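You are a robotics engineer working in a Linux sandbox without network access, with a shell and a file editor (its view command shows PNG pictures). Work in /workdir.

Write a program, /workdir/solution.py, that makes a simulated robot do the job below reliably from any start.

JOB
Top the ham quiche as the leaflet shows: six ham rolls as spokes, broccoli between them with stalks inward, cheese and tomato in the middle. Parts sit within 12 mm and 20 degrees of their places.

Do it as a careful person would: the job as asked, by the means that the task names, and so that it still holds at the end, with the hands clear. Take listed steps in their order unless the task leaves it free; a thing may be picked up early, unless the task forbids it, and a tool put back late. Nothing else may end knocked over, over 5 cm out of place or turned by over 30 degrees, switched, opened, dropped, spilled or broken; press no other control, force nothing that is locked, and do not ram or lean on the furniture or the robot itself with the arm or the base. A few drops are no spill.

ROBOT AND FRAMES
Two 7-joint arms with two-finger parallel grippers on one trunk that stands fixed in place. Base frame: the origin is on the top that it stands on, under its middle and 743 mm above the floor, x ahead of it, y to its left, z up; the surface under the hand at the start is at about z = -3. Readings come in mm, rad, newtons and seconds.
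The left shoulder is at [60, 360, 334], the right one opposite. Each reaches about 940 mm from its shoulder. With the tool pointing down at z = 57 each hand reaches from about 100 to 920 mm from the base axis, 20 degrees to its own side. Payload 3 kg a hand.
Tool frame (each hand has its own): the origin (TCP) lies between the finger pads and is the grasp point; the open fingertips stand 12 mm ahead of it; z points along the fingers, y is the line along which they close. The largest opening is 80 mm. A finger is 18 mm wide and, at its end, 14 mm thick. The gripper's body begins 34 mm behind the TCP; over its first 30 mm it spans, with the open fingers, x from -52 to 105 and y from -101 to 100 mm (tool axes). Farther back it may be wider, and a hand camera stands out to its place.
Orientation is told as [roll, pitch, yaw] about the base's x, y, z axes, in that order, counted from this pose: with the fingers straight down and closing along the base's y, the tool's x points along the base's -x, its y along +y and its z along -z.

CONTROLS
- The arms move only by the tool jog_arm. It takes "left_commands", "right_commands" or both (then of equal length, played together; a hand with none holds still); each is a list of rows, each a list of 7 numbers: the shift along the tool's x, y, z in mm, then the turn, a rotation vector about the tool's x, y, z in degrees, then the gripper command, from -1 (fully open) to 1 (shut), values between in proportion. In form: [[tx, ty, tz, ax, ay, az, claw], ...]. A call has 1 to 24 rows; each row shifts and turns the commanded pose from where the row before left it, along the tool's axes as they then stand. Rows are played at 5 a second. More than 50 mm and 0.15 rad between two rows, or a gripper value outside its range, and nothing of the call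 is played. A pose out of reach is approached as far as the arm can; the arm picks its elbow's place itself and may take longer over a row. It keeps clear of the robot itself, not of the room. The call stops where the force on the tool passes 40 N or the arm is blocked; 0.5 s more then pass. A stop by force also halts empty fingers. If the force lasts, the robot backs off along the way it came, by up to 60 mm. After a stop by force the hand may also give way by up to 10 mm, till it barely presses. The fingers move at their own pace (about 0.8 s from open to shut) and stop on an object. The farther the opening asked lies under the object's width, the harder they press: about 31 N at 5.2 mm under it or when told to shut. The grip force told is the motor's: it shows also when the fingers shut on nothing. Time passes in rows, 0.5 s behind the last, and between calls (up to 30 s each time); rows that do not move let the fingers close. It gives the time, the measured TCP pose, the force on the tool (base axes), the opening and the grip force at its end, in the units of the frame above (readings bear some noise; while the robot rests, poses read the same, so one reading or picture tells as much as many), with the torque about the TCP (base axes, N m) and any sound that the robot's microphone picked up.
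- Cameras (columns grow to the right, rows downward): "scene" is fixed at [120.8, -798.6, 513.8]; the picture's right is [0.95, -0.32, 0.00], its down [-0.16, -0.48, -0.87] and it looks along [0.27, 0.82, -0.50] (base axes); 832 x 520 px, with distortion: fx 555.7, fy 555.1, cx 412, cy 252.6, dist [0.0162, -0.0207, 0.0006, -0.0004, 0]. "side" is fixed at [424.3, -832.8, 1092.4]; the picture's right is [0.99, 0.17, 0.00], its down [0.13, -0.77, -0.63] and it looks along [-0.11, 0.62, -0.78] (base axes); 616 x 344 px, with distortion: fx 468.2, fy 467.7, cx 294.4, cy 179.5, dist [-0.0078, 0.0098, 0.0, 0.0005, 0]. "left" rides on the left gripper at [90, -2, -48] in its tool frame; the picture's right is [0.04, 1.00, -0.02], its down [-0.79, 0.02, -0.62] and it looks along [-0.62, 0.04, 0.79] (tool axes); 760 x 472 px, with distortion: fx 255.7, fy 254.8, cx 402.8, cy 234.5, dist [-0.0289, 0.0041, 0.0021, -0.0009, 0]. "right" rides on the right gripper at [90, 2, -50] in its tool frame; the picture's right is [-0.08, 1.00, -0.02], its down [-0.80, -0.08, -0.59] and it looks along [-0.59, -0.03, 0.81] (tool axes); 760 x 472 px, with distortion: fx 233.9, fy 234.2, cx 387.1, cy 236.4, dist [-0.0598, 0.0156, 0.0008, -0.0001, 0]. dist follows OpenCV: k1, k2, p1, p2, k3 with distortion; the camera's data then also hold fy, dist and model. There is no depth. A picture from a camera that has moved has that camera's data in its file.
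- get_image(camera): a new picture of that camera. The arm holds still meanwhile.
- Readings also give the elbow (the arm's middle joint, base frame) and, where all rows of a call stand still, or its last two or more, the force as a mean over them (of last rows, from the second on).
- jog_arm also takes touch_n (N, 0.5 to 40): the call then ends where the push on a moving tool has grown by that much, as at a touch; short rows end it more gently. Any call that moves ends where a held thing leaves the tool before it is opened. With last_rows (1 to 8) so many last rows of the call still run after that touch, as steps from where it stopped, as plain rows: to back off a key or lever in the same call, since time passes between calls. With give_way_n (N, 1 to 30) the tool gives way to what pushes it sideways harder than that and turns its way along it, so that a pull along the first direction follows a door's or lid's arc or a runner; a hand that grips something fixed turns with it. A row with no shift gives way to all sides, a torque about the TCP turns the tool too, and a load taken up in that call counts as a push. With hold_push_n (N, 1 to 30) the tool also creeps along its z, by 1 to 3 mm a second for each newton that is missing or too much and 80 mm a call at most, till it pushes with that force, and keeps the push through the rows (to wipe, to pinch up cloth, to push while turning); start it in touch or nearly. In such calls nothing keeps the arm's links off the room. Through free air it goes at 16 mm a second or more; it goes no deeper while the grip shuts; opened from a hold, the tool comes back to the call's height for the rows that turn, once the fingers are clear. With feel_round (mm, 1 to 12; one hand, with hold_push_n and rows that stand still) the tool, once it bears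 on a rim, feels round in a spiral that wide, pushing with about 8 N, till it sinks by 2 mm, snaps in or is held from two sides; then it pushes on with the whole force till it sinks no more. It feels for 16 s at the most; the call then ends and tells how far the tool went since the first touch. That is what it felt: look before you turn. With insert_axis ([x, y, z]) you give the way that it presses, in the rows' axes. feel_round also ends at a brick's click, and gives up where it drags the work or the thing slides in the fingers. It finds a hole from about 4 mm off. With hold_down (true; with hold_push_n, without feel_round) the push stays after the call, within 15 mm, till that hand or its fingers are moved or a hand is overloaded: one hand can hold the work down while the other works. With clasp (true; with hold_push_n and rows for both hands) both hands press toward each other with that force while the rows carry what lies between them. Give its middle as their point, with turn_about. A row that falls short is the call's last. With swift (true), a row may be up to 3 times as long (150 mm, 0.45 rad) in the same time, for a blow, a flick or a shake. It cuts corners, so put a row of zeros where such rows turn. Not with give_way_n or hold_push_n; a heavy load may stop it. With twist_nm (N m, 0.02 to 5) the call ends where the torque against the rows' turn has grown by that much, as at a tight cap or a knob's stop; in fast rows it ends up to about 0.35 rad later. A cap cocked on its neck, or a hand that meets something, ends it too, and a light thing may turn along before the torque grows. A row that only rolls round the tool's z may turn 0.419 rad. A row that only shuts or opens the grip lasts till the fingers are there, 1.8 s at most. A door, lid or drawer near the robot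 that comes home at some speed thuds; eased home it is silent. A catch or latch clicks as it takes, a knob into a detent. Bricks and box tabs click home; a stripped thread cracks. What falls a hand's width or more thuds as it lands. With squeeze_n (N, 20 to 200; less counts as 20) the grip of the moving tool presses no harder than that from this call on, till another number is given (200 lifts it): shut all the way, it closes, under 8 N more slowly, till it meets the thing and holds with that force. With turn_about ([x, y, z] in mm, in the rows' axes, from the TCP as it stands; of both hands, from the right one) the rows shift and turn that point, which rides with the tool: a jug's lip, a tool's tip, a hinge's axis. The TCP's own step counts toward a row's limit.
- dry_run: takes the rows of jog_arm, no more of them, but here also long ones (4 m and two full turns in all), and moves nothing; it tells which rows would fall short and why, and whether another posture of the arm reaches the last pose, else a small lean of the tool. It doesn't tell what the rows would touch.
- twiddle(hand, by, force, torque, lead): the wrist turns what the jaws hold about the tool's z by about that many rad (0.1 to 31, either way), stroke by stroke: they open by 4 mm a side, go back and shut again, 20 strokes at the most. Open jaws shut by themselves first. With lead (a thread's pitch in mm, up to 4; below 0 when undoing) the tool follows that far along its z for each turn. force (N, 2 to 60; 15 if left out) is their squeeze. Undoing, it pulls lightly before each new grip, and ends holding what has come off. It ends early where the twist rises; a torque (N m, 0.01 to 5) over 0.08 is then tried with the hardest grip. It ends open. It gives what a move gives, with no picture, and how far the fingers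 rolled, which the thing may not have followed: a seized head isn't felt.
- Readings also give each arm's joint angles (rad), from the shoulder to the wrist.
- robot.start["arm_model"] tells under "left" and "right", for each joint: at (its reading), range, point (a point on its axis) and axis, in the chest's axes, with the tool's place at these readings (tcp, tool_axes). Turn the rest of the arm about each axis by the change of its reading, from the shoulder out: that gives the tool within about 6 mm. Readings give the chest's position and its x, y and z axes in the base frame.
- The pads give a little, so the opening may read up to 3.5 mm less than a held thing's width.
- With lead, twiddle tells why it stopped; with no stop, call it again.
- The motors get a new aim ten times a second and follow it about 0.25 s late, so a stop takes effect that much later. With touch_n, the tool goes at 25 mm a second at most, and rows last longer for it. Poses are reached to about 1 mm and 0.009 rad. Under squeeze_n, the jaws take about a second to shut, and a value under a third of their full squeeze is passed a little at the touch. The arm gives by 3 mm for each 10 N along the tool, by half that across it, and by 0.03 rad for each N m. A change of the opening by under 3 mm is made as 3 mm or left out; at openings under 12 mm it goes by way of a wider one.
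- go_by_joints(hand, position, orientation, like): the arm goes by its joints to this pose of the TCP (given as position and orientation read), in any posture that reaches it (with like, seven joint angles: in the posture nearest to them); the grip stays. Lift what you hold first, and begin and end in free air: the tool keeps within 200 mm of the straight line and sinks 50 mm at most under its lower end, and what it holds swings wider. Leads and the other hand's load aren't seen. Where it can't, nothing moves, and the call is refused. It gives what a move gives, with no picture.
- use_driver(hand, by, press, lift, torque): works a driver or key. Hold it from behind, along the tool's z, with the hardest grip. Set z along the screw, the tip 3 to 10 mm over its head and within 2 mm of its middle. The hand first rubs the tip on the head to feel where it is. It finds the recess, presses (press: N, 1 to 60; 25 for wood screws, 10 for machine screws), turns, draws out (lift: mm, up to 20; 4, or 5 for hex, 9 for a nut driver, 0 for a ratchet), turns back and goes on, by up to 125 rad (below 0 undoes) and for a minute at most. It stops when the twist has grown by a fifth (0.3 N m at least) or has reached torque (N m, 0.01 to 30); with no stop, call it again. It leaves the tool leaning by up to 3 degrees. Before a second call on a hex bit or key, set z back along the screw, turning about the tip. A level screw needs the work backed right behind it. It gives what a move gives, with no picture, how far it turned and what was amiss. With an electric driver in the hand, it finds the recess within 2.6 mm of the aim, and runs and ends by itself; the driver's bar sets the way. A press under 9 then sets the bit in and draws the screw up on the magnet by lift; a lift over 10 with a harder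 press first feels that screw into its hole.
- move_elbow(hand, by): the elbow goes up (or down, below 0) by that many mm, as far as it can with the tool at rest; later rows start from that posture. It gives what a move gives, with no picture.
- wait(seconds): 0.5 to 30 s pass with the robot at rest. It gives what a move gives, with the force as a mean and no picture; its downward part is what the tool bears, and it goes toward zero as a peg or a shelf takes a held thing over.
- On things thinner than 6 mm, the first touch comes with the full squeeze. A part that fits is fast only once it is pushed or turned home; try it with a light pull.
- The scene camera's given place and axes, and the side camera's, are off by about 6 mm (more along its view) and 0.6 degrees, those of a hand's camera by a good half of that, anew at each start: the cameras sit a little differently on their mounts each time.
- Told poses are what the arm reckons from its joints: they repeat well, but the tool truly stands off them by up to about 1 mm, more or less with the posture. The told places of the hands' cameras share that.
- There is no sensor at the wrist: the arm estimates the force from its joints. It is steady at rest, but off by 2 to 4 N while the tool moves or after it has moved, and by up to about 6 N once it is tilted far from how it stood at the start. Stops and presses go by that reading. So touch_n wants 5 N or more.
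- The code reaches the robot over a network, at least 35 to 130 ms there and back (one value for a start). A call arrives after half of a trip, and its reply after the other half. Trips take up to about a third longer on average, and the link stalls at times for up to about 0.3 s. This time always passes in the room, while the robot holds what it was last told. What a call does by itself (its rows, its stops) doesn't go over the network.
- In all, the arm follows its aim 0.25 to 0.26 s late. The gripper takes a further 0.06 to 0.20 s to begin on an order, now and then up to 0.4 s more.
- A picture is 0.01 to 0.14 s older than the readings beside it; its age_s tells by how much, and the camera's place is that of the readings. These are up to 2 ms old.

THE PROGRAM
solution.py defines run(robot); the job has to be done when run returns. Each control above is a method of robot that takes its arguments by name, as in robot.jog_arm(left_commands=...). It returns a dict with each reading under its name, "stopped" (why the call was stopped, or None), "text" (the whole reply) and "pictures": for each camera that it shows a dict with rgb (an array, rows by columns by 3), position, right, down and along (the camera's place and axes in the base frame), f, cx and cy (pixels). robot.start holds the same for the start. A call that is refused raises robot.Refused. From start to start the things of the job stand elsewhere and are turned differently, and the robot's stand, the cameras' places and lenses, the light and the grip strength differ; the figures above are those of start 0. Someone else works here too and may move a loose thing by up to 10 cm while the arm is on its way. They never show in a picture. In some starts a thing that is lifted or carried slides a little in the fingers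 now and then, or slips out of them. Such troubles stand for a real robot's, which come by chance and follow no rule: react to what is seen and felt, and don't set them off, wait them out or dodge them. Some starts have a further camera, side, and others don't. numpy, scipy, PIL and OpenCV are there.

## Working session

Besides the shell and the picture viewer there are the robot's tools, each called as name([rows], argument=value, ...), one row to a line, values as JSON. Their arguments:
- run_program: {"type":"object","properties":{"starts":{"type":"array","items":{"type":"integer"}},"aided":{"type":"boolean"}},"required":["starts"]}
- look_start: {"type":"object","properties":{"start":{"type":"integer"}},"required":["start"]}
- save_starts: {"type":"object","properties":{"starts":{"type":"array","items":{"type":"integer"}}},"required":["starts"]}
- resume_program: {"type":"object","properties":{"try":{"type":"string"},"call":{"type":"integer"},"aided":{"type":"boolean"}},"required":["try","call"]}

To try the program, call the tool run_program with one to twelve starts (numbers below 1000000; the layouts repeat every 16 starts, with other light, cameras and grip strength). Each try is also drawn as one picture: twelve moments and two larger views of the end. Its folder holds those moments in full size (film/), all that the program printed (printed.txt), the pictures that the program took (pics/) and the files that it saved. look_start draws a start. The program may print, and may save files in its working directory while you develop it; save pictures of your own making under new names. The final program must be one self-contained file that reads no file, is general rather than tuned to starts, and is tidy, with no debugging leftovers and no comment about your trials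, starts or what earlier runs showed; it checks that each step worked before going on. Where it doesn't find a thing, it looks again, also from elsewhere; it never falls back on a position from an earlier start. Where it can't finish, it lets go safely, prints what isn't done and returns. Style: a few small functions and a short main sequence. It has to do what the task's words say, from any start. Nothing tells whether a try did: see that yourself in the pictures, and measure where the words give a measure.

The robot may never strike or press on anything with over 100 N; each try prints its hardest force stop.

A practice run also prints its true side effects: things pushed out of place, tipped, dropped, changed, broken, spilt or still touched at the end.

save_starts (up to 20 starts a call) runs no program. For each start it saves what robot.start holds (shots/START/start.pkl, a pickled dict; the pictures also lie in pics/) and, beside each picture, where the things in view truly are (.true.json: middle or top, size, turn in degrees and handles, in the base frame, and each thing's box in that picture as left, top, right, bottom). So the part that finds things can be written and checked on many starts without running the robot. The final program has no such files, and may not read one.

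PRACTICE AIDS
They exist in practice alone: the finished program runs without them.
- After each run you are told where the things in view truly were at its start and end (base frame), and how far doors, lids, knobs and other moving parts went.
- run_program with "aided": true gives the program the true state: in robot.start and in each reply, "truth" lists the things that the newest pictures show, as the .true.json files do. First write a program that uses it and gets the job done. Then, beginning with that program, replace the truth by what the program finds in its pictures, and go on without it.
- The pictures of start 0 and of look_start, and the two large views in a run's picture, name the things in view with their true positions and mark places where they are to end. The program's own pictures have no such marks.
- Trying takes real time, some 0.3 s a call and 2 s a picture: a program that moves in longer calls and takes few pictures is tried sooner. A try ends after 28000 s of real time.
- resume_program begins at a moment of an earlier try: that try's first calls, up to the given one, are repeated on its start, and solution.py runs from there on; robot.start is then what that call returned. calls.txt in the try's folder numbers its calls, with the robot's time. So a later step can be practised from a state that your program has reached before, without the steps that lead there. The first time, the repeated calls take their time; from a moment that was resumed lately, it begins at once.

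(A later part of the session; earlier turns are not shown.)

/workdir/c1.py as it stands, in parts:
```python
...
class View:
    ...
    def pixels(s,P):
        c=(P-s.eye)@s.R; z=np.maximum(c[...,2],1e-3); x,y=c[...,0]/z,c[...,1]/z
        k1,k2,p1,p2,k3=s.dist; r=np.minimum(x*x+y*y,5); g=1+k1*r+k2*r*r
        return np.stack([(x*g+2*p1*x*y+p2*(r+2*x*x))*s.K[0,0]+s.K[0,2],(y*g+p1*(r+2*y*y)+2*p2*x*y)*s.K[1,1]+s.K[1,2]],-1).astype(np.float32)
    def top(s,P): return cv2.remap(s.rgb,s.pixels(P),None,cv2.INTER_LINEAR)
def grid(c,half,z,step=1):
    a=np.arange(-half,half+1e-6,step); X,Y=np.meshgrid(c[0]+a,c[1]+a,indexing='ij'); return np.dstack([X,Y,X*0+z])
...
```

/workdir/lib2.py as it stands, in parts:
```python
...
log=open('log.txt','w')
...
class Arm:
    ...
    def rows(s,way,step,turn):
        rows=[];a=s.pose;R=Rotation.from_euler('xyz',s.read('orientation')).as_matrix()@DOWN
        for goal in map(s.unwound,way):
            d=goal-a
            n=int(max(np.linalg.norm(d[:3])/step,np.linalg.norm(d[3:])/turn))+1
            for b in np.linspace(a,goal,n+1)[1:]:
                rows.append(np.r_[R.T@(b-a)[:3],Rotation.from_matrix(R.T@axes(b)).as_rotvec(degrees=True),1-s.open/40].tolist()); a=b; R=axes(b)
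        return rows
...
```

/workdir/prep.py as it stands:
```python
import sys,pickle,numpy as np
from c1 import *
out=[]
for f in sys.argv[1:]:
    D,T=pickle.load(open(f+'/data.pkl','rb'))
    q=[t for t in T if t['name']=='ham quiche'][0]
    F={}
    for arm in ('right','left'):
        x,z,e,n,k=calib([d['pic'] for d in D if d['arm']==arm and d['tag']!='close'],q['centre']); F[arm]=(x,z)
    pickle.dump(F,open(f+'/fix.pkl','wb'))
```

run_program(starts=[87,88,89,90,91,92,93,94,95,96,100,101], aided=true)

```text
start 87: the program ran to its end; ended at 94 s after 87 calls; force stops 0; side effects: none; picture: runs/016_start87/film.png
truly, at the start (base frame, mm): ham quiche middle [247.0, -143.0, 18.0], turned -67.0 degrees; broccoli floret middle [64.0, 212.0, 3.0], turned -93.0 degrees; broccoli floret middle [129.0, 158.0, 7.0], turned -152.0 degrees; broccoli floret middle [187.0, 85.0, 7.0], turned 83.0 degrees; broccoli floret middle [223.0, 206.0, 7.0], turned 159.0 degrees; broccoli floret middle [207.0, 171.0, 7.0], turned -176.0 degrees; broccoli floret middle [242.0, 126.0, 7.0], turned -64.0 degrees; ham roll middle [261.0, -323.0, 12.0], turned -128.0 degrees; ham roll middle [284.0, -373.0, 12.0], turned -116.0 degrees; ham roll middle [284.0, -437.0, 12.0], turned -171.0 degrees; ham roll middle [356.0, -309.0, 12.0], turned -1.0 degrees; ham roll middle [340.0, -360.0, 12.0], turned 123.0 degrees; ham roll middle [353.0, -418.0, 12.0], turned 179.0 degrees; goat cheese round middle [263.0, -537.0, 11.0], turned 137.0 degrees; cherry tomato half middle [211.0, -456.0, 2.0], turned 116.0 degrees; quiche leaflet middle [529.0, -161.0, 127.0], turned -86.0 degrees
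truly, at the end (base frame, mm): ham quiche middle [247.0, -143.0, 18.0], turned -67.0 degrees; broccoli floret middle [64.0, 212.0, 3.0], turned -93.0 degrees; broccoli floret middle [129.0, 158.0, 7.0], turned -152.0 degrees; broccoli floret middle [187.0, 85.0, 7.0], turned 83.0 degrees; broccoli floret middle [223.0, 206.0, 7.0], turned 159.0 degrees; broccoli floret middle [207.0, 171.0, 7.0], turned -176.0 degrees; broccoli floret middle [242.0, 126.0, 7.0], turned -64.0 degrees; ham roll middle [261.0, -323.0, 12.0], turned -128.0 degrees; ham roll middle [284.0, -373.0, 12.0], turned -116.0 degrees; ham roll middle [284.0, -437.0, 12.0], turned -171.0 degrees; ham roll middle [356.0, -309.0, 12.0], turned -1.0 degrees; ham roll middle [340.0, -360.0, 12.0], turned 123.0 degrees; ham roll middle [353.0, -418.0, 12.0], turned 179.0 degrees; goat cheese round middle [263.0, -537.0, 11.0], turned 137.0 degrees; cherry tomato half middle [211.0, -456.0, 2.0], turned 116.0 degrees; brunch leaflet middle [318.0, 757.0, 127.0], turned -76.0 degrees

start 88: the program ran to its end; ended at 103 s after 87 calls; force stops 0; side effects: none; picture: runs/016_start88/film.png
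truly, at the start (base frame, mm): ham quiche middle [339.0, -104.0, 22.0], turned -82.0 degrees; broccoli floret middle [280.0, 240.0, 11.0], turned -66.0 degrees; broccoli floret middle [164.0, 246.0, 7.0], turned 66.0 degrees; broccoli floret middle [313.0, 62.0, 7.0], turned 135.0 degrees; broccoli floret middle [320.0, 270.0, 11.0], turned -44.0 degrees; broccoli floret middle [273.0, 195.0, 11.0], turned -153.0 degrees; broccoli floret middle [336.0, 125.0, 11.0], turned -100.0 degrees; ham roll middle [315.0, -306.0, 17.0], turned -145.0 degrees; ham roll middle [321.0, -388.0, 17.0], turned 90.0 degrees; ham roll middle [371.0, -415.0, 17.0], turned -153.0 degrees; ham roll middle [394.0, -275.0, 17.0], turned -105.0 degrees; ham roll middle [422.0, -334.0, 17.0], turned 11.0 degrees; ham roll middle [446.0, -388.0, 17.0], turned -31.0 degrees; goat cheese round middle [338.0, -515.0, 12.0], turned -57.0 degrees; cherry tomato half middle [239.0, -369.0, 7.0], turned -59.0 degrees; quiche leaflet middle [607.0, -67.0, 131.0], turned -80.0 degrees
truly, at the end (base frame, mm): ham quiche middle [339.0, -104.0, 22.0], turned -82.0 degrees; broccoli floret middle [280.0, 240.0, 11.0], turned -66.0 degrees; broccoli floret middle [164.0, 246.0, 7.0], turned 66.0 degrees; broccoli floret middle [313.0, 62.0, 7.0], turned 135.0 degrees; broccoli floret middle [320.0, 270.0, 11.0], turned -44.0 degrees; broccoli floret middle [273.0, 195.0, 11.0], turned -153.0 degrees; broccoli floret middle [336.0, 125.0, 11.0], turned -100.0 degrees; ham roll middle [315.0, -306.0, 17.0], turned -145.0 degrees; ham roll middle [321.0, -388.0, 17.0], turned 90.0 degrees; ham roll middle [371.0, -415.0, 17.0], turned -153.0 degrees; ham roll middle [394.0, -275.0, 17.0], turned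 -105.0 degrees; ham roll middle [422.0, -334.0, 17.0], turned 11.0 degrees; ham roll middle [446.0, -388.0, 17.0], turned -31.0 degrees; goat cheese round middle [338.0, -515.0, 12.0], turned -57.0 degrees; cherry tomato half middle [239.0, -369.0, 7.0], turned -59.0 degrees; small juice bottle middle [302.0, 595.0, 50.0], turned 99.0 degrees

start 89: the program ran to its end; ended at 93 s after 82 calls; force stops 0; side effects: none; picture: runs/016_start89/film.png
truly, at the start (base frame, mm): ham quiche middle [362.0, 74.0, 23.0], turned -89.0 degrees; broccoli floret middle [404.0, 526.0, 8.0], turned -177.0 degrees; broccoli floret middle [329.0, 388.0, 12.0], turned 20.0 degrees; broccoli floret middle [349.0, 345.0, 12.0], turned 163.0 degrees; broccoli floret middle [391.0, 443.0, 12.0], turned 56.0 degrees; broccoli floret middle [432.0, 387.0, 12.0], turned 94.0 degrees; broccoli floret middle [414.0, 324.0, 12.0], turned -107.0 degrees; ham roll middle [222.0, -105.0, 17.0], turned -14.0 degrees; ham roll middle [224.0, -156.0, 17.0], turned -26.0 degrees; ham roll middle [180.0, -195.0, 17.0], turned 157.0 degrees; ham roll middle [317.0, -121.0, 17.0], turned -18.0 degrees; ham roll middle [304.0, -176.0, 17.0], turned 24.0 degrees; ham roll middle [299.0, -222.0, 17.0], turned 161.0 degrees; goat cheese round middle [286.0, -310.0, 16.0], turned 42.0 degrees; cherry tomato half middle [237.0, -241.0, 17.0], turned -174.0 degrees; quiche leaflet middle [586.0, -1.0, 132.0], turned -105.0 degrees
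truly, at the end (base frame, mm): ham quiche middle [362.0, 74.0, 23.0], turned -89.0 degrees; broccoli floret middle [404.0, 526.0, 8.0], turned -177.0 degrees; broccoli floret middle [329.0, 388.0, 12.0], turned 20.0 degrees; broccoli floret middle [349.0, 345.0, 12.0], turned 163.0 degrees; broccoli floret middle [391.0, 443.0, 12.0], turned 56.0 degrees; broccoli floret middle [432.0, 387.0, 12.0], turned 94.0 degrees; broccoli floret middle [414.0, 324.0, 12.0], turned -107.0 degrees; ham roll middle [222.0, -105.0, 17.0], turned -14.0 degrees; ham roll middle [224.0, -156.0, 17.0], turned -26.0 degrees; ham roll middle [180.0, -195.0, 17.0], turned 157.0 degrees; ham roll middle [317.0, -121.0, 17.0], turned -18.0 degrees; ham roll middle [304.0, -176.0, 17.0], turned 24.0 degrees; ham roll middle [299.0, -222.0, 17.0], turned 161.0 degrees; goat cheese round middle [286.0, -310.0, 16.0], turned 42.0 degrees; cherry tomato half middle [237.0, -241.0, 17.0], turned -174.0 degrees; small salt pot middle [383.0, 775.0, 25.0], turned 78.0 degrees
truly, parts that move: window handle turns from 0 (shut) to 90 (open) degrees: 0 at the start, 0 to 0 on the way, 0 at the end

start 90: the program ran to its end; ended at 95 s after 87 calls; force stops 0; side effects: none; picture: runs/016_start90/film.png
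truly, at the start (base frame, mm): ham quiche middle [320.0, -100.0, 20.0], turned -59.0 degrees; broccoli floret middle [217.0, 241.0, 9.0], turned 71.0 degrees; broccoli floret middle [202.0, 172.0, 9.0], turned -20.0 degrees; broccoli floret middle [218.0, 110.0, 9.0], turned -66.0 degrees; broccoli floret middle [301.0, 246.0, 9.0], turned 111.0 degrees; broccoli floret middle [279.0, 50.0, 5.0], turned -53.0 degrees; broccoli floret middle [314.0, 136.0, 9.0], turned 124.0 degrees; ham roll middle [309.0, -292.0, 14.0], turned 168.0 degrees; ham roll middle [321.0, -356.0, 14.0], turned 120.0 degrees; ham roll middle [325.0, -422.0, 14.0], turned 2.0 degrees; ham roll middle [413.0, -317.0, 14.0], turned 0.0 degrees; ham roll middle [408.0, -363.0, 14.0], turned -27.0 degrees; ham roll middle [402.0, -427.0, 14.0], turned 20.0 degrees; goat cheese round middle [407.0, -513.0, 13.0], turned 32.0 degrees; cherry tomato half middle [210.0, -394.0, 5.0], turned -79.0 degrees; quiche leaflet middle [577.0, -85.0, 129.0], turned -77.0 degrees
truly, at the end (base frame, mm): ham quiche middle [320.0, -100.0, 20.0], turned -59.0 degrees; broccoli floret middle [217.0, 241.0, 9.0], turned 71.0 degrees; broccoli floret middle [202.0, 172.0, 9.0], turned -20.0 degrees; broccoli floret middle [218.0, 110.0, 9.0], turned -66.0 degrees; broccoli floret middle [301.0, 246.0, 9.0], turned 111.0 degrees; broccoli floret middle [279.0, 50.0, 5.0], turned -53.0 degrees; broccoli floret middle [314.0, 136.0, 9.0], turned 124.0 degrees; ham roll middle [309.0, -292.0, 14.0], turned 168.0 degrees; ham roll middle [321.0, -356.0, 14.0], turned 120.0 degrees; ham roll middle [325.0, -422.0, 14.0], turned 2.0 degrees; ham roll middle [413.0, -317.0, 14.0], turned 0.0 degrees; ham roll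 middle [408.0, -363.0, 14.0], turned -27.0 degrees; ham roll middle [402.0, -427.0, 14.0], turned 20.0 degrees; goat cheese round middle [407.0, -513.0, 13.0], turned 32.0 degrees; cherry tomato half middle [210.0, -394.0, 5.0], turned -79.0 degrees; small juice bottle middle [241.0, 579.0, 48.0], turned 101.0 degrees

start 91: the program ran to its end; ended at 101 s after 90 calls; force stops 0; side effects: none; picture: runs/016_start91/film.png
truly, at the start (base frame, mm): ham quiche middle [331.0, 143.0, 21.0], turned 175.0 degrees; broccoli floret middle [281.0, 516.0, 10.0], turned -146.0 degrees; broccoli floret middle [298.0, 458.0, 10.0], turned -134.0 degrees; broccoli floret middle [303.0, 379.0, 10.0], turned -72.0 degrees; broccoli floret middle [379.0, 499.0, 10.0], turned 135.0 degrees; broccoli floret middle [341.0, 457.0, 10.0], turned -131.0 degrees; broccoli floret middle [377.0, 384.0, 10.0], turned 57.0 degrees; ham roll middle [305.0, -29.0, 15.0], turned -135.0 degrees; ham roll middle [276.0, -93.0, 15.0], turned -176.0 degrees; ham roll middle [275.0, -168.0, 15.0], turned 45.0 degrees; ham roll middle [368.0, -46.0, 15.0], turned -63.0 degrees; ham roll middle [347.0, -97.0, 15.0], turned 163.0 degrees; ham roll middle [375.0, -138.0, 15.0], turned 22.0 degrees; goat cheese round middle [373.0, -206.0, 14.0], turned -113.0 degrees; cherry tomato half middle [286.0, -214.0, 16.0], turned 60.0 degrees; quiche leaflet middle [588.0, 140.0, 130.0], turned -90.0 degrees
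truly, at the end (base frame, mm): ham quiche middle [331.0, 143.0, 21.0], turned 175.0 degrees; broccoli floret middle [281.0, 516.0, 10.0], turned -146.0 degrees; broccoli floret middle [298.0, 458.0, 10.0], turned -134.0 degrees; broccoli floret middle [303.0, 379.0, 10.0], turned -72.0 degrees; broccoli floret middle [379.0, 499.0, 10.0], turned 135.0 degrees; broccoli floret middle [341.0, 457.0, 10.0], turned -131.0 degrees; broccoli floret middle [377.0, 384.0, 10.0], turned 57.0 degrees; ham roll middle [305.0, -29.0, 15.0], turned -135.0 degrees; ham roll middle [276.0, -93.0, 15.0], turned -176.0 degrees; ham roll middle [275.0, -168.0, 15.0], turned 45.0 degrees; ham roll middle [368.0, -46.0, 15.0], turned -63.0 degrees; ham roll middle [347.0, -97.0, 15.0], turned 163.0 degrees; ham roll middle [375.0, -138.0, 15.0], turned 22.0 degrees; goat cheese round middle [373.0, -206.0, 14.0], turned -113.0 degrees; cherry tomato half middle [286.0, -214.0, 16.0], turned 60.0 degrees; small salt pot middle [224.0, 825.0, 23.0], turned 91.0 degrees

start 92: the program ran to its end; ended at 96 s after 89 calls; force stops 0; side effects: none; picture: runs/016_start92/film.png
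truly, at the start (base frame, mm): ham quiche middle [321.0, -125.0, 23.0], turned 7.0 degrees; broccoli floret middle [160.0, 242.0, 8.0], turned 110.0 degrees; broccoli floret middle [286.0, 191.0, 12.0], turned 56.0 degrees; broccoli floret middle [275.0, 117.0, 12.0], turned 59.0 degrees; broccoli floret middle [357.0, 240.0, 12.0], turned -134.0 degrees; broccoli floret middle [352.0, 163.0, 12.0], turned 103.0 degrees; broccoli floret middle [332.0, 118.0, 12.0], turned 178.0 degrees; ham roll middle [291.0, -322.0, 17.0], turned 17.0 degrees; ham roll middle [287.0, -363.0, 17.0], turned 12.0 degrees; ham roll middle [272.0, -414.0, 17.0], turned -17.0 degrees; ham roll middle [361.0, -300.0, 17.0], turned -23.0 degrees; ham roll middle [367.0, -370.0, 17.0], turned 173.0 degrees; ham roll middle [407.0, -406.0, 17.0], turned 12.0 degrees; goat cheese round middle [355.0, -527.0, 16.0], turned 126.0 degrees; cherry tomato half middle [223.0, -420.0, 8.0], turned 51.0 degrees; quiche leaflet middle [571.0, -50.0, 132.0], turned -83.0 degrees
truly, at the end (base frame, mm): ham quiche middle [321.0, -125.0, 23.0], turned 7.0 degrees; broccoli floret middle [160.0, 242.0, 8.0], turned 110.0 degrees; broccoli floret middle [286.0, 191.0, 12.0], turned 56.0 degrees; broccoli floret middle [275.0, 117.0, 12.0], turned 59.0 degrees; broccoli floret middle [357.0, 240.0, 12.0], turned -134.0 degrees; broccoli floret middle [352.0, 163.0, 12.0], turned 103.0 degrees; broccoli floret middle [332.0, 118.0, 12.0], turned 178.0 degrees; ham roll middle [291.0, -322.0, 17.0], turned 17.0 degrees; ham roll middle [287.0, -363.0, 17.0], turned 12.0 degrees; ham roll middle [272.0, -414.0, 17.0], turned -17.0 degrees; ham roll middle [361.0, -300.0, 17.0], turned -23.0 degrees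; ham roll middle [367.0, -370.0, 17.0], turned 173.0 degrees; ham roll middle [407.0, -406.0, 17.0], turned 12.0 degrees; goat cheese round middle [355.0, -527.0, 16.0], turned 126.0 degrees; cherry tomato half middle [223.0, -420.0, 8.0], turned 51.0 degrees; boiled egg middle [251.0, 650.0, 31.0], turned 96.0 degrees

start 93: the program ran to its end; ended at 89 s after 88 calls; force stops 0; side effects: none; picture: runs/016_start93/film.png
truly, at the start (base frame, mm): ham quiche middle [304.0, 5.0, 23.0], turned -102.0 degrees; broccoli floret middle [175.0, 406.0, 9.0], turned 64.0 degrees; broccoli floret middle [280.0, 334.0, 13.0], turned 133.0 degrees; broccoli floret middle [277.0, 252.0, 13.0], turned -11.0 degrees; broccoli floret middle [367.0, 332.0, 13.0], turned 172.0 degrees; broccoli floret middle [374.0, 275.0, 13.0], turned 37.0 degrees; broccoli floret middle [334.0, 235.0, 13.0], turned 33.0 degrees; ham roll middle [263.0, -174.0, 18.0], turned -164.0 degrees; ham roll middle [260.0, -223.0, 18.0], turned -5.0 degrees; ham roll middle [238.0, -290.0, 18.0], turned -27.0 degrees; ham roll middle [350.0, -175.0, 18.0], turned -168.0 degrees; ham roll middle [348.0, -226.0, 18.0], turned -6.0 degrees; ham roll middle [332.0, -297.0, 18.0], turned -44.0 degrees; goat cheese round middle [359.0, -418.0, 12.0], turned 143.0 degrees; cherry tomato half middle [216.0, -352.0, 18.0], turned -96.0 degrees; quiche leaflet middle [578.0, 7.0, 133.0], turned -89.0 degrees
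truly, at the end (base frame, mm): ham quiche middle [304.0, 5.0, 23.0], turned -102.0 degrees; broccoli floret middle [175.0, 406.0, 9.0], turned 64.0 degrees; broccoli floret middle [280.0, 334.0, 13.0], turned 133.0 degrees; broccoli floret middle [277.0, 252.0, 13.0], turned -11.0 degrees; broccoli floret middle [367.0, 332.0, 13.0], turned 172.0 degrees; broccoli floret middle [374.0, 275.0, 13.0], turned 37.0 degrees; broccoli floret middle [334.0, 235.0, 13.0], turned 33.0 degrees; ham roll middle [263.0, -174.0, 18.0], turned -164.0 degrees; ham roll middle [260.0, -223.0, 18.0], turned -5.0 degrees; ham roll middle [238.0, -290.0, 18.0], turned -27.0 degrees; ham roll middle [350.0, -175.0, 18.0], turned -168.0 degrees; ham roll middle [348.0, -226.0, 18.0], turned -6.0 degrees; ham roll middle [332.0, -297.0, 18.0], turned -44.0 degrees; goat cheese round middle [359.0, -418.0, 12.0], turned 143.0 degrees; cherry tomato half middle [216.0, -352.0, 18.0], turned -96.0 degrees; small juice bottle middle [347.0, 702.0, 51.0], turned 92.0 degrees

start 94: the program ran to its end; ended at 91 s after 88 calls; force stops 0; side effects: none; picture: runs/016_start94/film.png
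truly, at the start (base frame, mm): ham quiche middle [305.0, 48.0, 14.0], turned -84.0 degrees; broccoli floret middle [268.0, 347.0, 3.0], turned -127.0 degrees; broccoli floret middle [153.0, 504.0, -1.0], turned 47.0 degrees; broccoli floret middle [267.0, 271.0, 3.0], turned 157.0 degrees; broccoli floret middle [341.0, 371.0, 3.0], turned 121.0 degrees; broccoli floret middle [308.0, 303.0, 3.0], turned -71.0 degrees; broccoli floret middle [316.0, 240.0, 3.0], turned 161.0 degrees; ham roll middle [262.0, -127.0, 8.0], turned -179.0 degrees; ham roll middle [245.0, -179.0, 8.0], turned 101.0 degrees; ham roll middle [240.0, -239.0, 8.0], turned -176.0 degrees; ham roll middle [319.0, -103.0, 8.0], turned -33.0 degrees; ham roll middle [304.0, -172.0, 8.0], turned 160.0 degrees; ham roll middle [333.0, -251.0, 8.0], turned 152.0 degrees; goat cheese round middle [365.0, -375.0, -3.0], turned -19.0 degrees; cherry tomato half middle [154.0, -267.0, -1.0], turned -131.0 degrees; quiche leaflet middle [567.0, 6.0, 123.0], turned -88.0 degrees
truly, at the end (base frame, mm): ham quiche middle [305.0, 48.0, 14.0], turned -84.0 degrees; broccoli floret middle [268.0, 347.0, 3.0], turned -127.0 degrees; broccoli floret middle [153.0, 504.0, -1.0], turned 47.0 degrees; broccoli floret middle [267.0, 271.0, 3.0], turned 157.0 degrees; broccoli floret middle [341.0, 371.0, 3.0], turned 121.0 degrees; broccoli floret middle [308.0, 303.0, 3.0], turned -71.0 degrees; broccoli floret middle [316.0, 240.0, 3.0], turned 161.0 degrees; ham roll middle [262.0, -127.0, 8.0], turned -179.0 degrees; ham roll middle [245.0, -179.0, 8.0], turned 101.0 degrees; ham roll middle [240.0, -239.0, 8.0], turned -176.0 degrees; ham roll middle [319.0, -103.0, 8.0], turned -33.0 degrees; ham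 roll middle [304.0, -172.0, 8.0], turned 160.0 degrees; ham roll middle [333.0, -251.0, 8.0], turned 152.0 degrees; goat cheese round middle [365.0, -375.0, -3.0], turned -19.0 degrees; cherry tomato half middle [154.0, -267.0, -1.0], turned -131.0 degrees; small juice bottle middle [336.0, 744.0, 42.0], turned 92.0 degrees
truly, parts that move: window handle turns from 0 (shut) to 90 (open) degrees: 0 at the start, 0 to 0 on the way, 0 at the end

start 95: the program ran to its end; ended at 94 s after 90 calls; force stops 0; side effects: none; picture: runs/016_start95/film.png
truly, at the start (base frame, mm): ham quiche middle [348.0, 104.0, 23.0], turned -70.0 degrees; broccoli floret middle [308.0, 480.0, 12.0], turned -137.0 degrees; broccoli floret middle [209.0, 566.0, 8.0], turned -92.0 degrees; broccoli floret middle [273.0, 403.0, 12.0], turned -63.0 degrees; broccoli floret middle [358.0, 505.0, 12.0], turned 115.0 degrees; broccoli floret middle [347.0, 450.0, 12.0], turned 40.0 degrees; broccoli floret middle [340.0, 378.0, 12.0], turned -122.0 degrees; ham roll middle [282.0, -71.0, 17.0], turned 49.0 degrees; ham roll middle [295.0, -132.0, 17.0], turned 169.0 degrees; ham roll middle [286.0, -187.0, 17.0], turned 107.0 degrees; ham roll middle [371.0, -83.0, 17.0], turned -130.0 degrees; ham roll middle [386.0, -125.0, 17.0], turned -128.0 degrees; ham roll middle [354.0, -183.0, 17.0], turned 169.0 degrees; goat cheese round middle [393.0, -269.0, 16.0], turned 133.0 degrees; cherry tomato half middle [181.0, -93.0, 8.0], turned -57.0 degrees; quiche leaflet middle [586.0, 141.0, 132.0], turned -85.0 degrees
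truly, at the end (base frame, mm): ham quiche middle [348.0, 104.0, 23.0], turned -70.0 degrees; broccoli floret middle [308.0, 480.0, 12.0], turned -137.0 degrees; broccoli floret middle [209.0, 566.0, 8.0], turned -92.0 degrees; broccoli floret middle [273.0, 403.0, 12.0], turned -63.0 degrees; broccoli floret middle [358.0, 505.0, 12.0], turned 115.0 degrees; broccoli floret middle [347.0, 450.0, 12.0], turned 40.0 degrees; broccoli floret middle [340.0, 378.0, 12.0], turned -122.0 degrees; ham roll middle [282.0, -71.0, 17.0], turned 49.0 degrees; ham roll middle [295.0, -132.0, 17.0], turned 169.0 degrees; ham roll middle [286.0, -187.0, 17.0], turned 107.0 degrees; ham roll middle [371.0, -83.0, 17.0], turned -130.0 degrees; ham roll middle [386.0, -125.0, 17.0], turned -128.0 degrees; ham roll middle [354.0, -183.0, 17.0], turned 169.0 degrees; goat cheese round middle [393.0, -269.0, 16.0], turned 133.0 degrees; cherry tomato half middle [181.0, -93.0, 8.0], turned -57.0 degrees; small salt pot middle [209.0, 821.0, 25.0], turned 91.0 degrees
truly, parts that move: window handle turns from 0 (shut) to 90 (open) degrees: 0 at the start, 0 to 0 on the way, 0 at the end

start 96: the program ran to its end; ended at 92 s after 87 calls; force stops 0; side effects: none; picture: runs/016_start96/film.png
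truly, at the start (base frame, mm): ham quiche middle [319.0, 38.0, 21.0], turned -94.0 degrees; broccoli floret middle [218.0, 446.0, 6.0], turned -37.0 degrees; broccoli floret middle [256.0, 342.0, 10.0], turned 97.0 degrees; broccoli floret middle [291.0, 257.0, 10.0], turned -69.0 degrees; broccoli floret middle [348.0, 337.0, 10.0], turned 173.0 degrees; broccoli floret middle [340.0, 272.0, 10.0], turned 31.0 degrees; ham roll middle [281.0, -192.0, 15.0], turned -155.0 degrees; ham roll middle [286.0, -252.0, 15.0], turned -172.0 degrees; ham roll middle [290.0, -299.0, 15.0], turned 171.0 degrees; ham roll middle [356.0, -150.0, 15.0], turned -159.0 degrees; ham roll middle [367.0, -205.0, 15.0], turned 83.0 degrees; ham roll middle [359.0, -263.0, 15.0], turned 172.0 degrees; goat cheese round middle [371.0, -354.0, 14.0], turned -142.0 degrees; cherry tomato half middle [193.0, -373.0, 6.0], turned -118.0 degrees; quiche leaflet middle [583.0, 21.0, 130.0], turned -88.0 degrees; ham board middle [331.0, -270.0, 2.0], turned -76.0 degrees
truly, at the end (base frame, mm): ham quiche middle [319.0, 38.0, 21.0], turned -94.0 degrees; broccoli floret middle [218.0, 446.0, 6.0], turned -37.0 degrees; broccoli floret middle [256.0, 342.0, 10.0], turned 97.0 degrees; broccoli floret middle [291.0, 257.0, 10.0], turned -69.0 degrees; broccoli floret middle [348.0, 337.0, 10.0], turned 173.0 degrees; broccoli floret middle [340.0, 272.0, 10.0], turned 31.0 degrees; ham roll middle [281.0, -192.0, 15.0], turned -155.0 degrees; ham roll middle [286.0, -252.0, 15.0], turned -172.0 degrees; ham roll middle [290.0, -299.0, 15.0], turned 171.0 degrees; ham roll middle [356.0, -150.0, 15.0], turned -159.0 degrees; ham roll middle [367.0, -205.0, 15.0], turned 83.0 degrees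; ham roll middle [359.0, -263.0, 15.0], turned 172.0 degrees; goat cheese round middle [371.0, -354.0, 14.0], turned -142.0 degrees; cherry tomato half middle [193.0, -373.0, 6.0], turned -118.0 degrees; small juice bottle middle [349.0, 701.0, 49.0], turned 93.0 degrees; small jam pot middle [269.0, 694.0, 19.0], turned 93.0 degrees

start 100: the program ran to its end; ended at 99 s after 87 calls; force stops 0; side effects: none; picture: runs/016_start100/film.png
truly, at the start (base frame, mm): ham quiche middle [321.0, -20.0, 18.0], turned -103.0 degrees; broccoli floret middle [287.0, 344.0, 7.0], turned 105.0 degrees; broccoli floret middle [277.0, 240.0, 7.0], turned 138.0 degrees; broccoli floret middle [381.0, 483.0, 3.0], turned -64.0 degrees; broccoli floret middle [352.0, 305.0, 7.0], turned -28.0 degrees; broccoli floret middle [330.0, 246.0, 7.0], turned 135.0 degrees; ham roll middle [291.0, -187.0, 13.0], turned 157.0 degrees; ham roll middle [298.0, -242.0, 13.0], turned 3.0 degrees; ham roll middle [284.0, -297.0, 13.0], turned -162.0 degrees; ham roll middle [369.0, -183.0, 13.0], turned -53.0 degrees; ham roll middle [388.0, -231.0, 13.0], turned 16.0 degrees; ham roll middle [380.0, -298.0, 13.0], turned -123.0 degrees; goat cheese round middle [311.0, -432.0, 6.0], turned -46.0 degrees; cherry tomato half middle [230.0, -306.0, 8.0], turned 146.0 degrees; quiche leaflet middle [599.0, 87.0, 127.0], turned -87.0 degrees; floret plate middle [312.0, 291.0, 7.0], turned -84.0 degrees
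truly, at the end (base frame, mm): ham quiche middle [321.0, -20.0, 18.0], turned -103.0 degrees; broccoli floret middle [287.0, 344.0, 7.0], turned 105.0 degrees; broccoli floret middle [277.0, 240.0, 7.0], turned 138.0 degrees; broccoli floret middle [381.0, 483.0, 3.0], turned -64.0 degrees; broccoli floret middle [352.0, 305.0, 7.0], turned -28.0 degrees; broccoli floret middle [330.0, 246.0, 7.0], turned 135.0 degrees; ham roll middle [291.0, -187.0, 13.0], turned 157.0 degrees; ham roll middle [298.0, -242.0, 13.0], turned 3.0 degrees; ham roll middle [284.0, -297.0, 13.0], turned -162.0 degrees; ham roll middle [369.0, -183.0, 13.0], turned -53.0 degrees; ham roll middle [388.0, -231.0, 13.0], turned 16.0 degrees; ham roll middle [380.0, -298.0, 13.0], turned -123.0 degrees; goat cheese round middle [311.0, -432.0, 6.0], turned -46.0 degrees; cherry tomato half middle [230.0, -306.0, 8.0], turned 146.0 degrees; small juice bottle middle [333.0, 690.0, 46.0], turned 96.0 degrees; small jam pot middle [253.0, 679.0, 16.0], turned 96.0 degrees
truly, parts that move: window handle turns from 0 (shut) to 90 (open) degrees: 0 at the start, 0 to 0 on the way, 0 at the end

start 101: the program ran to its end; ended at 94 s after 87 calls; force stops 0; side effects: none; picture: runs/016_start101/film.png
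truly, at the start (base frame, mm): ham quiche middle [272.0, 147.0, 19.0], turned -123.0 degrees; broccoli floret middle [313.0, 499.0, 8.0], turned -68.0 degrees; broccoli floret middle [265.0, 434.0, 8.0], turned 45.0 degrees; broccoli floret middle [270.0, 385.0, 8.0], turned 16.0 degrees; broccoli floret middle [388.0, 480.0, 8.0], turned 106.0 degrees; broccoli floret middle [376.0, 400.0, 8.0], turned 88.0 degrees; broccoli floret middle [336.0, 363.0, 8.0], turned -172.0 degrees; ham roll middle [127.0, -57.0, 13.0], turned -25.0 degrees; ham roll middle [120.0, -104.0, 13.0], turned -15.0 degrees; ham roll middle [90.0, -153.0, 13.0], turned -10.0 degrees; ham roll middle [211.0, -51.0, 13.0], turned 157.0 degrees; ham roll middle [209.0, -106.0, 13.0], turned 10.0 degrees; ham roll middle [184.0, -168.0, 13.0], turned 50.0 degrees; goat cheese round middle [10.0, -243.0, 8.0], turned -159.0 degrees; cherry tomato half middle [58.0, -72.0, 10.0], turned -63.0 degrees; quiche leaflet middle [498.0, 68.0, 128.0], turned -104.0 degrees
truly, at the end (base frame, mm): ham quiche middle [272.0, 147.0, 19.0], turned -123.0 degrees; broccoli floret middle [313.0, 499.0, 8.0], turned -68.0 degrees; broccoli floret middle [265.0, 434.0, 8.0], turned 45.0 degrees; broccoli floret middle [270.0, 385.0, 8.0], turned 16.0 degrees; broccoli floret middle [388.0, 480.0, 8.0], turned 106.0 degrees; broccoli floret middle [376.0, 400.0, 8.0], turned 88.0 degrees; broccoli floret middle [336.0, 363.0, 8.0], turned -172.0 degrees; ham roll middle [127.0, -57.0, 13.0], turned -25.0 degrees; ham roll middle [120.0, -104.0, 13.0], turned -15.0 degrees; ham roll middle [90.0, -153.0, 13.0], turned -10.0 degrees; ham roll middle [211.0, -51.0, 13.0], turned 157.0 degrees; ham roll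 middle [209.0, -106.0, 13.0], turned 10.0 degrees; ham roll middle [184.0, -168.0, 13.0], turned 50.0 degrees; goat cheese round middle [10.0, -243.0, 8.0], turned -159.0 degrees; cherry tomato half middle [58.0, -72.0, 10.0], turned -63.0 degrees; window handle middle [565.0, -439.0, 482.0], turned to 0.0 degrees (shut 0.0, open 90.0)
truly, parts that move: window handle turns from 0 (shut) to 90 (open) degrees: 0 at the start, 0 to 0 on the way, 0 at the end
```

```bash
cd /workdir && grep -h -E "^(no|off|STOP)" runs/016*/log.txt | cut -c1-220; grep -c -E "^(no|off|STOP)" runs/016*/log.txt | grep -v ":0"; python3 - <<'E'
import re,glob,numpy as np
E=[]
for f in glob.glob('/workdir/runs/016*/log.txt'):
    for l in open(f):
        if l.startswith('at'): E.append([float(x) for x in re.findall(r'\[([^\]]*)\]',l)[1].split()])
E=np.array(E); print(len(E),E.std(0).round(2),abs(E).max(0))
E
python3 prep.py runs/016_start*; python3 - <<'E'
import pickle,glob,numpy as np
for f in sorted(glob.glob('/workdir/runs/016*')):
    D,T=pickle.load(open(f+'/data.pkl','rb')); F=pickle.load(open(f+'/fix.pkl','rb'))
    q=[t for t in T if t['name']=='ham quiche'][0]
    print(f[-8:],[(F[a][0].round(1).tolist(),round(float(F[a][1]-q['foot_top_z'][0]),1)) for a in F],[sum(t['name']==n for t in T) for n in ('broccoli floret','ham roll','goat cheese round','cherry tomato half','floret plate','ham board')])
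E
```

```text
off right [ 311. -432.   88.    0.    0.] [-3.1   0.4  -2.   -0.4  -0.11]
off left [230 650 400  60   0] [ 1.6   1.5  -4.3   0.22  0.69]
off right [ 230 -650  400  -60    0] [-3.1   0.2  -1.4   0.01  0.17]
off left [313. 499.  89. -68.   0.] [  -3.5  -149.7    33.8    20.39    6.47]
off left [388. 480.  89. -74.   0.] [-0.1  -0.2  -3.   -0.08 -0.63]
off right [ 338. -515.   92.    0.    0.] [ 0.    0.2  -3.7   0.23  0.23]
off left [230 650 400  60   0] [-0.9   1.4  -7.3   0.1   0.52]
off right [ 230 -650  400  -60    0] [-4.8   1.2  -4.1   0.01  0.52]
off right [ 407. -513.   90.    0.    0.] [-2.5  -0.3  -3.2  -0.23  0.  ]
off right [ 230 -650  400  -60    0] [ 2.5 -2.7 -5.   0.3  0.8]
off left [301. 246.  90. -69.   0.] [ 2.6   0.   -1.7  -0.21 -0.4 ]
off left [230 650 400  60   0] [-0.4   1.   -7.3  -0.01  0.52]
off right [ 373. -206.   91.    0.    0.] [ 2.6   1.3  -2.    0.17 -0.29]
off right [ 230 -650  400  -60    0] [-2.4   0.5  -3.2  -0.1   0.29]
off left [357. 240.  93.  46.   0.] [-3.4   0.8  -0.6   0.7   0.11]
off left [ 351. -125.  170.  -20.   15.] [-0.3  -1.9  -3.   -0.51  0.53]
off left [230 650 400  60   0] [-7.5   1.9  -5.8   0.5   0.69]
off right [ 230 -650  400  -60    0] [-0.2  -0.5  -3.1   0.07  0.52]
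off left [230 650 400  60   0] [-3.2 -0.6 -1.   0.1  0. ]
off left [316. 240.  84. -19.   0.] [ 1.5  -2.2  -1.7  -0.19 -0.29]
off right [ 230 -650  400  -60    0] [-3.    0.6   0.   -0.28  0.34]
off left [358. 505.  93. -65.   0.] [-3.3   0.1  -1.3   0.37 -0.11]
off left [230 650 400  60   0] [-1.3   0.6  -4.3   0.05  0.63]
runs/016_start100/log.txt:2
runs/016_start101/log.txt:3
runs/016_start88/log.txt:2
runs/016_start89/log.txt:1
runs/016_start90/log.txt:4
runs/016_start91/log.txt:2
runs/016_start92/log.txt:3
runs/016_start93/log.txt:2
runs/016_start94/log.txt:1
runs/016_start95/log.txt:3
431 [0.72 0.6  0.71 0.24 0.28] [2.4  1.9  2.9  0.84 1.03]
start100 [([0.8, -0.9, 2.8, -0.3, 0.3, 0.4], 25.5), ([0.5, -2.6, 5.4, 0.1, 0.7, -0.3], 25.3)] [6, 6, 1, 1, 1, 1]
start101 [([7.6, 2.0, 4.6, -0.1, 0.1, -0.3], 26.5), ([-1.3, -4.2, -2.1, 0.3, 0.4, -0.3], 25.6)] [6, 6, 1, 1, 1, 1]
_start87 [([-1.6, 5.5, -4.9, 0.5, 0.2, 0.1], 27.7), ([-0.5, -2.4, 1.1, 0.3, 0.2, 0.2], 25.5)] [6, 6, 1, 1, 1, 1]
_start88 [([2.0, 3.1, 7.6, -0.1, -0.0, 0.4], 25.7), ([-0.1, 2.5, 0.9, -0.1, -0.2, -0.1], 25.9)] [6, 6, 1, 1, 1, 1]
_start89 [([-0.5, 0.7, 3.1, 0.0, -0.3, -0.1], 25.1), ([0.8, -3.3, 8.8, 0.3, 0.2, -0.0], 25.2)] [6, 6, 1, 1, 1, 1]
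_start90 [([4.1, 1.3, -1.2, -0.1, -0.1, -0.7], 25.0), ([-3.9, -4.4, -3.5, -0.1, 0.3, -0.2], 26.2)] [6, 6, 1, 1, 1, 1]
_start91 [([-5.0, 1.5, -0.2, -0.4, -0.3, -0.1], 25.5), ([3.5, -1.4, -0.9, -0.1, 0.1, 0.0], 25.6)] [6, 6, 1, 1, 1, 1]
_start92 [([-0.8, -0.3, 2.7, -0.3, 0.0, 0.1], 25.4), ([-5.2, -1.2, 0.9, 0.0, 0.4, 0.3], 25.4)] [6, 6, 1, 1, 1, 1]
_start93 [([1.9, -0.8, -1.0, 0.0, 0.0, -0.1], 25.9), ([-1.2, -3.6, -1.2, -0.3, 0.2, 0.3], 26.0)] [6, 6, 1, 1, 1, 1]
_start94 [([2.7, -3.8, -3.1, 0.1, 0.5, -0.2], 26.4), ([1.4, 0.2, -0.0, 0.4, 0.3, -0.3], 26.8)] [6, 6, 1, 1, 1, 1]
_start95 [([3.3, 0.2, -0.6, 0.2, 0.3, -0.2], 26.9), ([1.4, -0.7, 0.6, -0.2, 0.1, -0.2], 25.5)] [6, 6, 1, 1, 1, 1]
_start96 [([-1.2, 1.0, -6.4, -0.4, -0.1, -0.2], 26.3), ([2.0, -0.8, -0.4, 0.1, 0.3, -0.1], 26.0)] [6, 6, 1, 1, 1, 1]
```

```bash
cd /workdir
cat > see.py <<'E'
import numpy as np, cv2
from collections import namedtuple
from scipy import ndimage
from c1 import View, grid
def wrap(a,period=360): return (a+period/2)%period-period/2
def turned(p,yaw):
    c,s=np.cos(np.radians(yaw)),np.sin(np.radians(yaw)); return np.asarray(p,float)@np.array([[c,s,0],[-s,c,0],[0,0,1]])
A=np.linspace(0,2*np.pi,48,endpoint=False)
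def upright(*rings): return np.array([np.c_[r*np.cos(A),r*np.sin(A),z+0*A] for r,z in rings])
def lying(*rings): return np.array([np.c_[x+0*A,w*np.cos(A),h*np.sin(A)] for x,w,h in rings])
Kind=namedtuple('Kind','name shape period hue spread pale rich level smooth')
CHEESE=Kind('goat cheese round',upright((21,-5.5),(21,5.5)),0,0,200,-1,.3,12,1)
TOMATO=Kind('cherry tomato half',upright((15,-8.5),(14.5,-3),(11,3.5),(4,8.5)),0,5,16,.62,2,13,0)
HAM=Kind('ham roll',lying((-26,8.7,8),(26,8.7,8)),180,355,32,.03,.65,18,1)
FLORET=Kind('broccoli floret',lying((-19.5,4.5,4.5),(-7,4.5,4.5),(0,8,6),(4,12.5,8),(9,13.7,8.5),(15,11,7),(19.5,4,3)),360,85,33,.3,2,11,0)
FILLING=Kind('ham quiche',upright((84.5,0),(84.5,0)),0,340,35,.15,2,25.5,0)
PLATE=Kind('floret plate',upright((135.5,0),(135.5,0)),0,187,25,.35,2,24,0)
BOARD=Kind('ham board',np.array([[[x,y,z] for x,y in((130,95),(-130,95),(-130,-95),(130,-95))] for z in(-5,5)]),180,135,42,.1,2,5,0)
KINDS=CHEESE,TOMATO,HAM,FLORET,FILLING,PLATE,BOARD
def slopes(im):
    return cv2.Sobel(im,cv2.CV_32F,1,0,scale=1/8)+1j*cv2.Sobel(im,cv2.CV_32F,0,1,scale=1/8)
EPS=.035
def features(rgb,kind):
    rgb=cv2.GaussianBlur(rgb.astype(np.float32),(0,0),.8)
    g=slopes(np.log(rgb+15)); e=(g*g).sum(2)/((abs(g)**2).sum(2)+3*EPS**2)
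    h,s,_=cv2.split(cv2.cvtColor(rgb,cv2.COLOR_RGB2HSV))
    c=np.clip(.5+np.min([(kind.spread-abs(wrap(h-kind.hue)))/10,(s-kind.pale)*10,(kind.rich-s)*10],0),0,1)
    return np.dstack([e.real,e.imag,c]).astype(np.float32)
def template(kind,yaw,slant,step,n):
    p=turned(kind.shape,yaw); p=(p[...,:2]-p[...,2:]*slant)[...,::-1]
    p=np.int32(np.round(((p/step+n)*3+1)*16)); m=np.zeros((6*n+3,)*2,np.float32)
    for a,b in zip(p,p[1:]): cv2.fillConvexPoly(m,cv2.convexHull(np.vstack([a,b])),1,shift=4)
    m=cv2.resize(m,(2*n+1,)*2,interpolation=cv2.INTER_AREA)
    g=slopes(cv2.GaussianBlur(m,(0,0),.6))**2; g/=abs(g).sum()
    ring=cv2.dilate(m,np.ones((7,7)))-m
    return np.dstack([g.real,g.imag,m/m.sum()-RW*ring/ring.sum()]).astype(np.float32)/2
RW=.6
def matches(view,kind,centre,reach,step,least,parts=False):
    slant=(view.eye-centre)[:2]/(view.eye-centre)[2]
    n=int((np.linalg.norm(kind.shape,axis=2).max()+5)/step)+4
    G=grid(centre,(reach//step+n)*step,centre[2],step); F=features(view.top(G),kind); G=G[n:-n,n:-n]
    yaws=np.arange(0,max(kind.period,1),5 if kind is BOARD else 6*step)
    S=np.array([cv2.matchTemplate(F,template(kind,y,slant,step,n),cv2.TM_CCORR) for y in yaws])
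    best=S.max(0); out=[]
    for i,j in np.argwhere((best==ndimage.maximum_filter(best,int(24/step)))&(best>least)):
        box=np.s_[max(i-3,0):i+4,max(j-3,0):j+4]; s=S[(slice(None),*box)]; y0=yaws[S[:,i,j].argmax()]; d=wrap(yaws-y0,kind.period or 1)
        w=np.exp((s-best[i,j])/.03)*(abs(d)<20)[:,None,None]; w/=w.sum()
        t=(F[i:i+2*n+1,j:j+2*n+1]*template(kind,y0,slant,step,n)).sum((0,1))*2
        out.append((best[i,j],np.tensordot(w.sum(0),G[box]),y0+w.sum((1,2))@d,t[0]+t[1],t[2]))
    return sorted(out,key=lambda m:-m[0])
E
cat > e1.py <<'E'
import pickle,glob,time,sys
from see import *
R={}
for f in sorted(glob.glob('runs/01[46]_*')):
    D,T=pickle.load(open(f+'/data.pkl','rb')); F=pickle.load(open(f+'/fix.pkl','rb'))
    tz=[t for t in T if t['name']=='ham quiche'][0]['foot_top_z'][0]
    for k in KINDS:
        for t in [t for t in T if t['name']==k.name]:
            c=np.array(t['centre']); big=k.name in('ham quiche','floret plate','ham board')
            if big: c[2]=tz+k.level
            for i,d in enumerate(D):
                v=View(d['pic'],F[d['arm']][0]); px=v.pixels(c); e=v.eye-c
                if not(30<px[0]<730 and 30<px[1]<285) or np.hypot(*e[:2])/e[2]>.85: continue
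                if d['tag']=='close' and (big or abs(px[0]-390)>40): continue
                m=matches(v,k,c+[3.3,-2.4,0],14,2 if big else 1,-1)[0]
                R.setdefault((k.name,d['tag']),[]).append((m[0],np.linalg.norm(m[1]-c),abs(wrap(m[2]-t['yaw'],k.period or 1e-9)),m[3],m[4],f[5:],i,c))
for k,r in sorted(R.items()):
    a=np.array([x[:5] for x in r]); p=lambda j,q:np.percentile(a[:,j],q).round(2)
    print(k,len(a),'score',p(0,[0,2,10,50]),'err',p(1,[50,90,98,100]),'yaw',p(2,[50,90,98,100]),'edge',p(3,[2,50]),'col',p(4,[2,50]))
pickle.dump(R,open('e1.pkl','wb'))
E
time python3 e1.py
```

```text
('broccoli floret', 'calib') 73 score [0.21 0.22 0.27 0.74] err [ 2.36 11.57 14.06 19.05] yaw [  1.46 172.82 177.46 179.55] edge [0.32 0.66] col [0.08 0.81]
('broccoli floret', 'close') 112 score [0.17 0.25 0.66 0.77] err [ 1.09  2.32  8.19 16.3 ] yaw [  0.73   2.24 120.3  170.49] edge [0.33 0.72] col [0.09 0.85]
('broccoli floret', 'survey') 402 score [0.15 0.23 0.58 0.7 ] err [ 1.44  2.7  13.14 22.36] yaw [  1.25   5.   172.29 177.15] edge [0.27 0.65] col [0.14 0.75]
('cherry tomato half', 'close') 16 score [0.72 0.73 0.77 0.86] err [1.31 2.04 3.99 4.73] yaw [0. 0. 0. 0.] edge [0.71 0.87] col [0.68 0.83]
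('cherry tomato half', 'survey') 72 score [0.6  0.6  0.66 0.79] err [1.84 3.13 3.93 4.17] yaw [0. 0. 0. 0.] edge [0.62 0.78] col [0.48 0.78]
('floret plate', 'calib') 5 score [0.48 0.49 0.53 0.6 ] err [1.51 1.62 1.65 1.66] yaw [0. 0. 0. 0.] edge [0.61 0.8 ] col [0.38 0.41]
('floret plate', 'survey') 63 score [0.44 0.49 0.54 0.65] err [1.35 2.43 2.75 4.11] yaw [0. 0. 0. 0.] edge [0.58 0.87] col [0.36 0.44]
('goat cheese round', 'close') 15 score [0.58 0.58 0.6  0.78] err [0.78 2.13 2.21 2.23] yaw [0. 0. 0. 0.] edge [0.67 0.94] col [0.43 0.65]
('goat cheese round', 'survey') 39 score [0.31 0.58 0.68 0.8 ] err [ 1.35  2.58  6.38 17.45] yaw [0. 0. 0. 0.] edge [0.51 0.91] col [0.49 0.7 ]
('ham board', 'calib') 2 score [0.39 0.39 0.4  0.45] err [3.15 3.25 3.27 3.28] yaw [0.66 0.85 0.89 0.9 ] edge [0.35 0.42] col [0.42 0.49]
('ham board', 'survey') 75 score [0.45 0.51 0.64 0.73] err [1.48 2.68 3.36 3.55] yaw [0.95 1.41 1.74 1.82] edge [0.44 0.71] col [0.58 0.75]
('ham quiche', 'calib') 173 score [0.61 0.64 0.68 0.72] err [1.83 2.86 3.29 4.06] yaw [0. 0. 0. 0.] edge [0.42 0.51] col [0.79 0.93]
('ham quiche', 'survey') 86 score [0.63 0.65 0.68 0.73] err [1.69 2.64 3.76 3.91] yaw [0. 0. 0. 0.] edge [0.44 0.54] col [0.78 0.93]
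('ham roll', 'calib') 89 score [0.72 0.76 0.81 0.88] err [1.3  2.43 2.88 3.54] yaw [0.72 1.21 1.52 2.41] edge [0.77 0.88] col [0.67 0.9 ]
('ham roll', 'close') 36 score [0.62 0.65 0.77 0.87] err [1.1  2.07 3.12 4.52] yaw [0.7  1.33 1.55 1.71] edge [0.74 0.86] col [0.47 0.89]
('ham roll', 'survey') 441 score [0.68 0.76 0.83 0.89] err [1.08 2.08 2.81 3.38] yaw [0.52 1.04 1.37 1.69] edge [0.77 0.9 ] col [0.64 0.89]
real	1m29.244s
user	1m28.727s
sys	0m0.178s
```

```bash
cd /workdir && cat > e2.py <<'E'
import pickle,glob,time,sys
from see import *
R={}; ims=[]
for f in sorted(glob.glob('runs/01[46]_*')):
    D,T=pickle.load(open(f+'/data.pkl','rb')); F=pickle.load(open(f+'/fix.pkl','rb'))
    q=[t for t in T if t['name']=='ham quiche'][0]; tz=q['foot_top_z'][0]
    d=[d for d in D if d['tag']=='calib'][0]; v=View(d['pic'],F[d['arm']][0]); c=np.array([*q['centre'][:2],tz+25.5])
    ims.append(v.top(turned(grid([0,0],130,0,1),q['yaw'])+c))
    for k in (HAM,FLORET,FILLING):
        for t in [t for t in T if t['name']==k.name][:3]:
            c=np.array(t['centre']); big=k is FILLING
            if big: c[2]=tz+k.level
            for i,d in enumerate(D):
                v=View(d['pic'],F[d['arm']][0]); px=v.pixels(c); e=v.eye-c
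                if not(30<px[0]<730 and 30<px[1]<285) or np.hypot(*e[:2])/e[2]>.85: continue
                m=matches(v,k,c+[3.3,-2.4,0],14,2 if big else 1,-1)[0]
                if m[0]<.55: continue
                er=m[1]-c; sl=np.hypot(*e[:2])/e[2]
                R.setdefault((k.name,f[5:8],sl>.4),[]).append([*er[:2],*turned(er,-t['yaw'])[:2],*turned(er,-np.degrees(np.arctan2(e[1],e[0])))[:2]])
for k,r in sorted(R.items()): print(k,len(r),'world,own,view: mean',np.mean(r,0).round(1),'sd',np.std(r,0).round(1))
cv2.imwrite('a.png',np.hstack(ims[:3]+[np.mean(ims,0).astype(np.uint8)])[...,::-1])
E
python3 e2.py
```

```text
('broccoli floret', '014', np.False_) 62 world,own,view: mean [ 0.4 -0.2 -0.4  0.1  0.5 -0.1] sd [0.7 0.5 0.6 0.7 0.6 0.7]
('broccoli floret', '014', np.True_) 121 world,own,view: mean [ 0.7 -0.8 -0.2  0.3  1.6 -0.1] sd [0.8 1.3 1.3 1.3 0.8 0.7]
('broccoli floret', '016', np.False_) 81 world,own,view: mean [-0.6 -0.  -0.3  0.   0.5 -0.1] sd [0.7 0.7 0.7 0.9 0.7 0.7]
('broccoli floret', '016', np.True_) 99 world,own,view: mean [-0.6 -0.3 -0.1 -0.1  1.2 -0.1] sd [0.8 1.3 1.2 1.2 0.9 0.8]
('ham quiche', '014', np.False_) 36 world,own,view: mean [-0.3 -0.4  0.4 -0.2  0.6  0.1] sd [0.8 0.9 0.8 0.9 0.9 0.7]
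('ham quiche', '014', np.True_) 66 world,own,view: mean [-0.2 -0.3  0.3 -0.2  2.   0.1] sd [1.3 1.8 1.8 1.3 0.7 0.7]
('ham quiche', '016', np.False_) 54 world,own,view: mean [-1.1 -0.3  0.4 -0.9  1.1  0.3] sd [0.7 0.7 0.8 0.8 0.7 0.7]
('ham quiche', '016', np.True_) 103 world,own,view: mean [-0.4 -0.2  0.4 -0.4  1.8 -0. ] sd [1.5 1.5 1.5 1.5 0.8 0.9]
('ham roll', '014', np.False_) 56 world,own,view: mean [-0.2  0.1  0.1 -0.6 -0.1  0.1] sd [0.7 0.6 0.7 0.5 0.8 0.6]
('ham roll', '014', np.True_) 90 world,own,view: mean [-0.3  0.2 -0.  -0.5 -0.2  0. ] sd [0.9 0.8 1.  0.6 0.8 0.9]
('ham roll', '016', np.False_) 81 world,own,view: mean [ 0.4 -0.  -0.2 -0.5 -0.6 -0. ] sd [0.8 0.8 0.9 0.6 0.7 0.7]
('ham roll', '016', np.True_) 141 world,own,view: mean [ 0.3 -0.3 -0.1 -0.5 -0.9  0. ] sd [0.9 1.  1.2 0.7 0.9 0.8]
```

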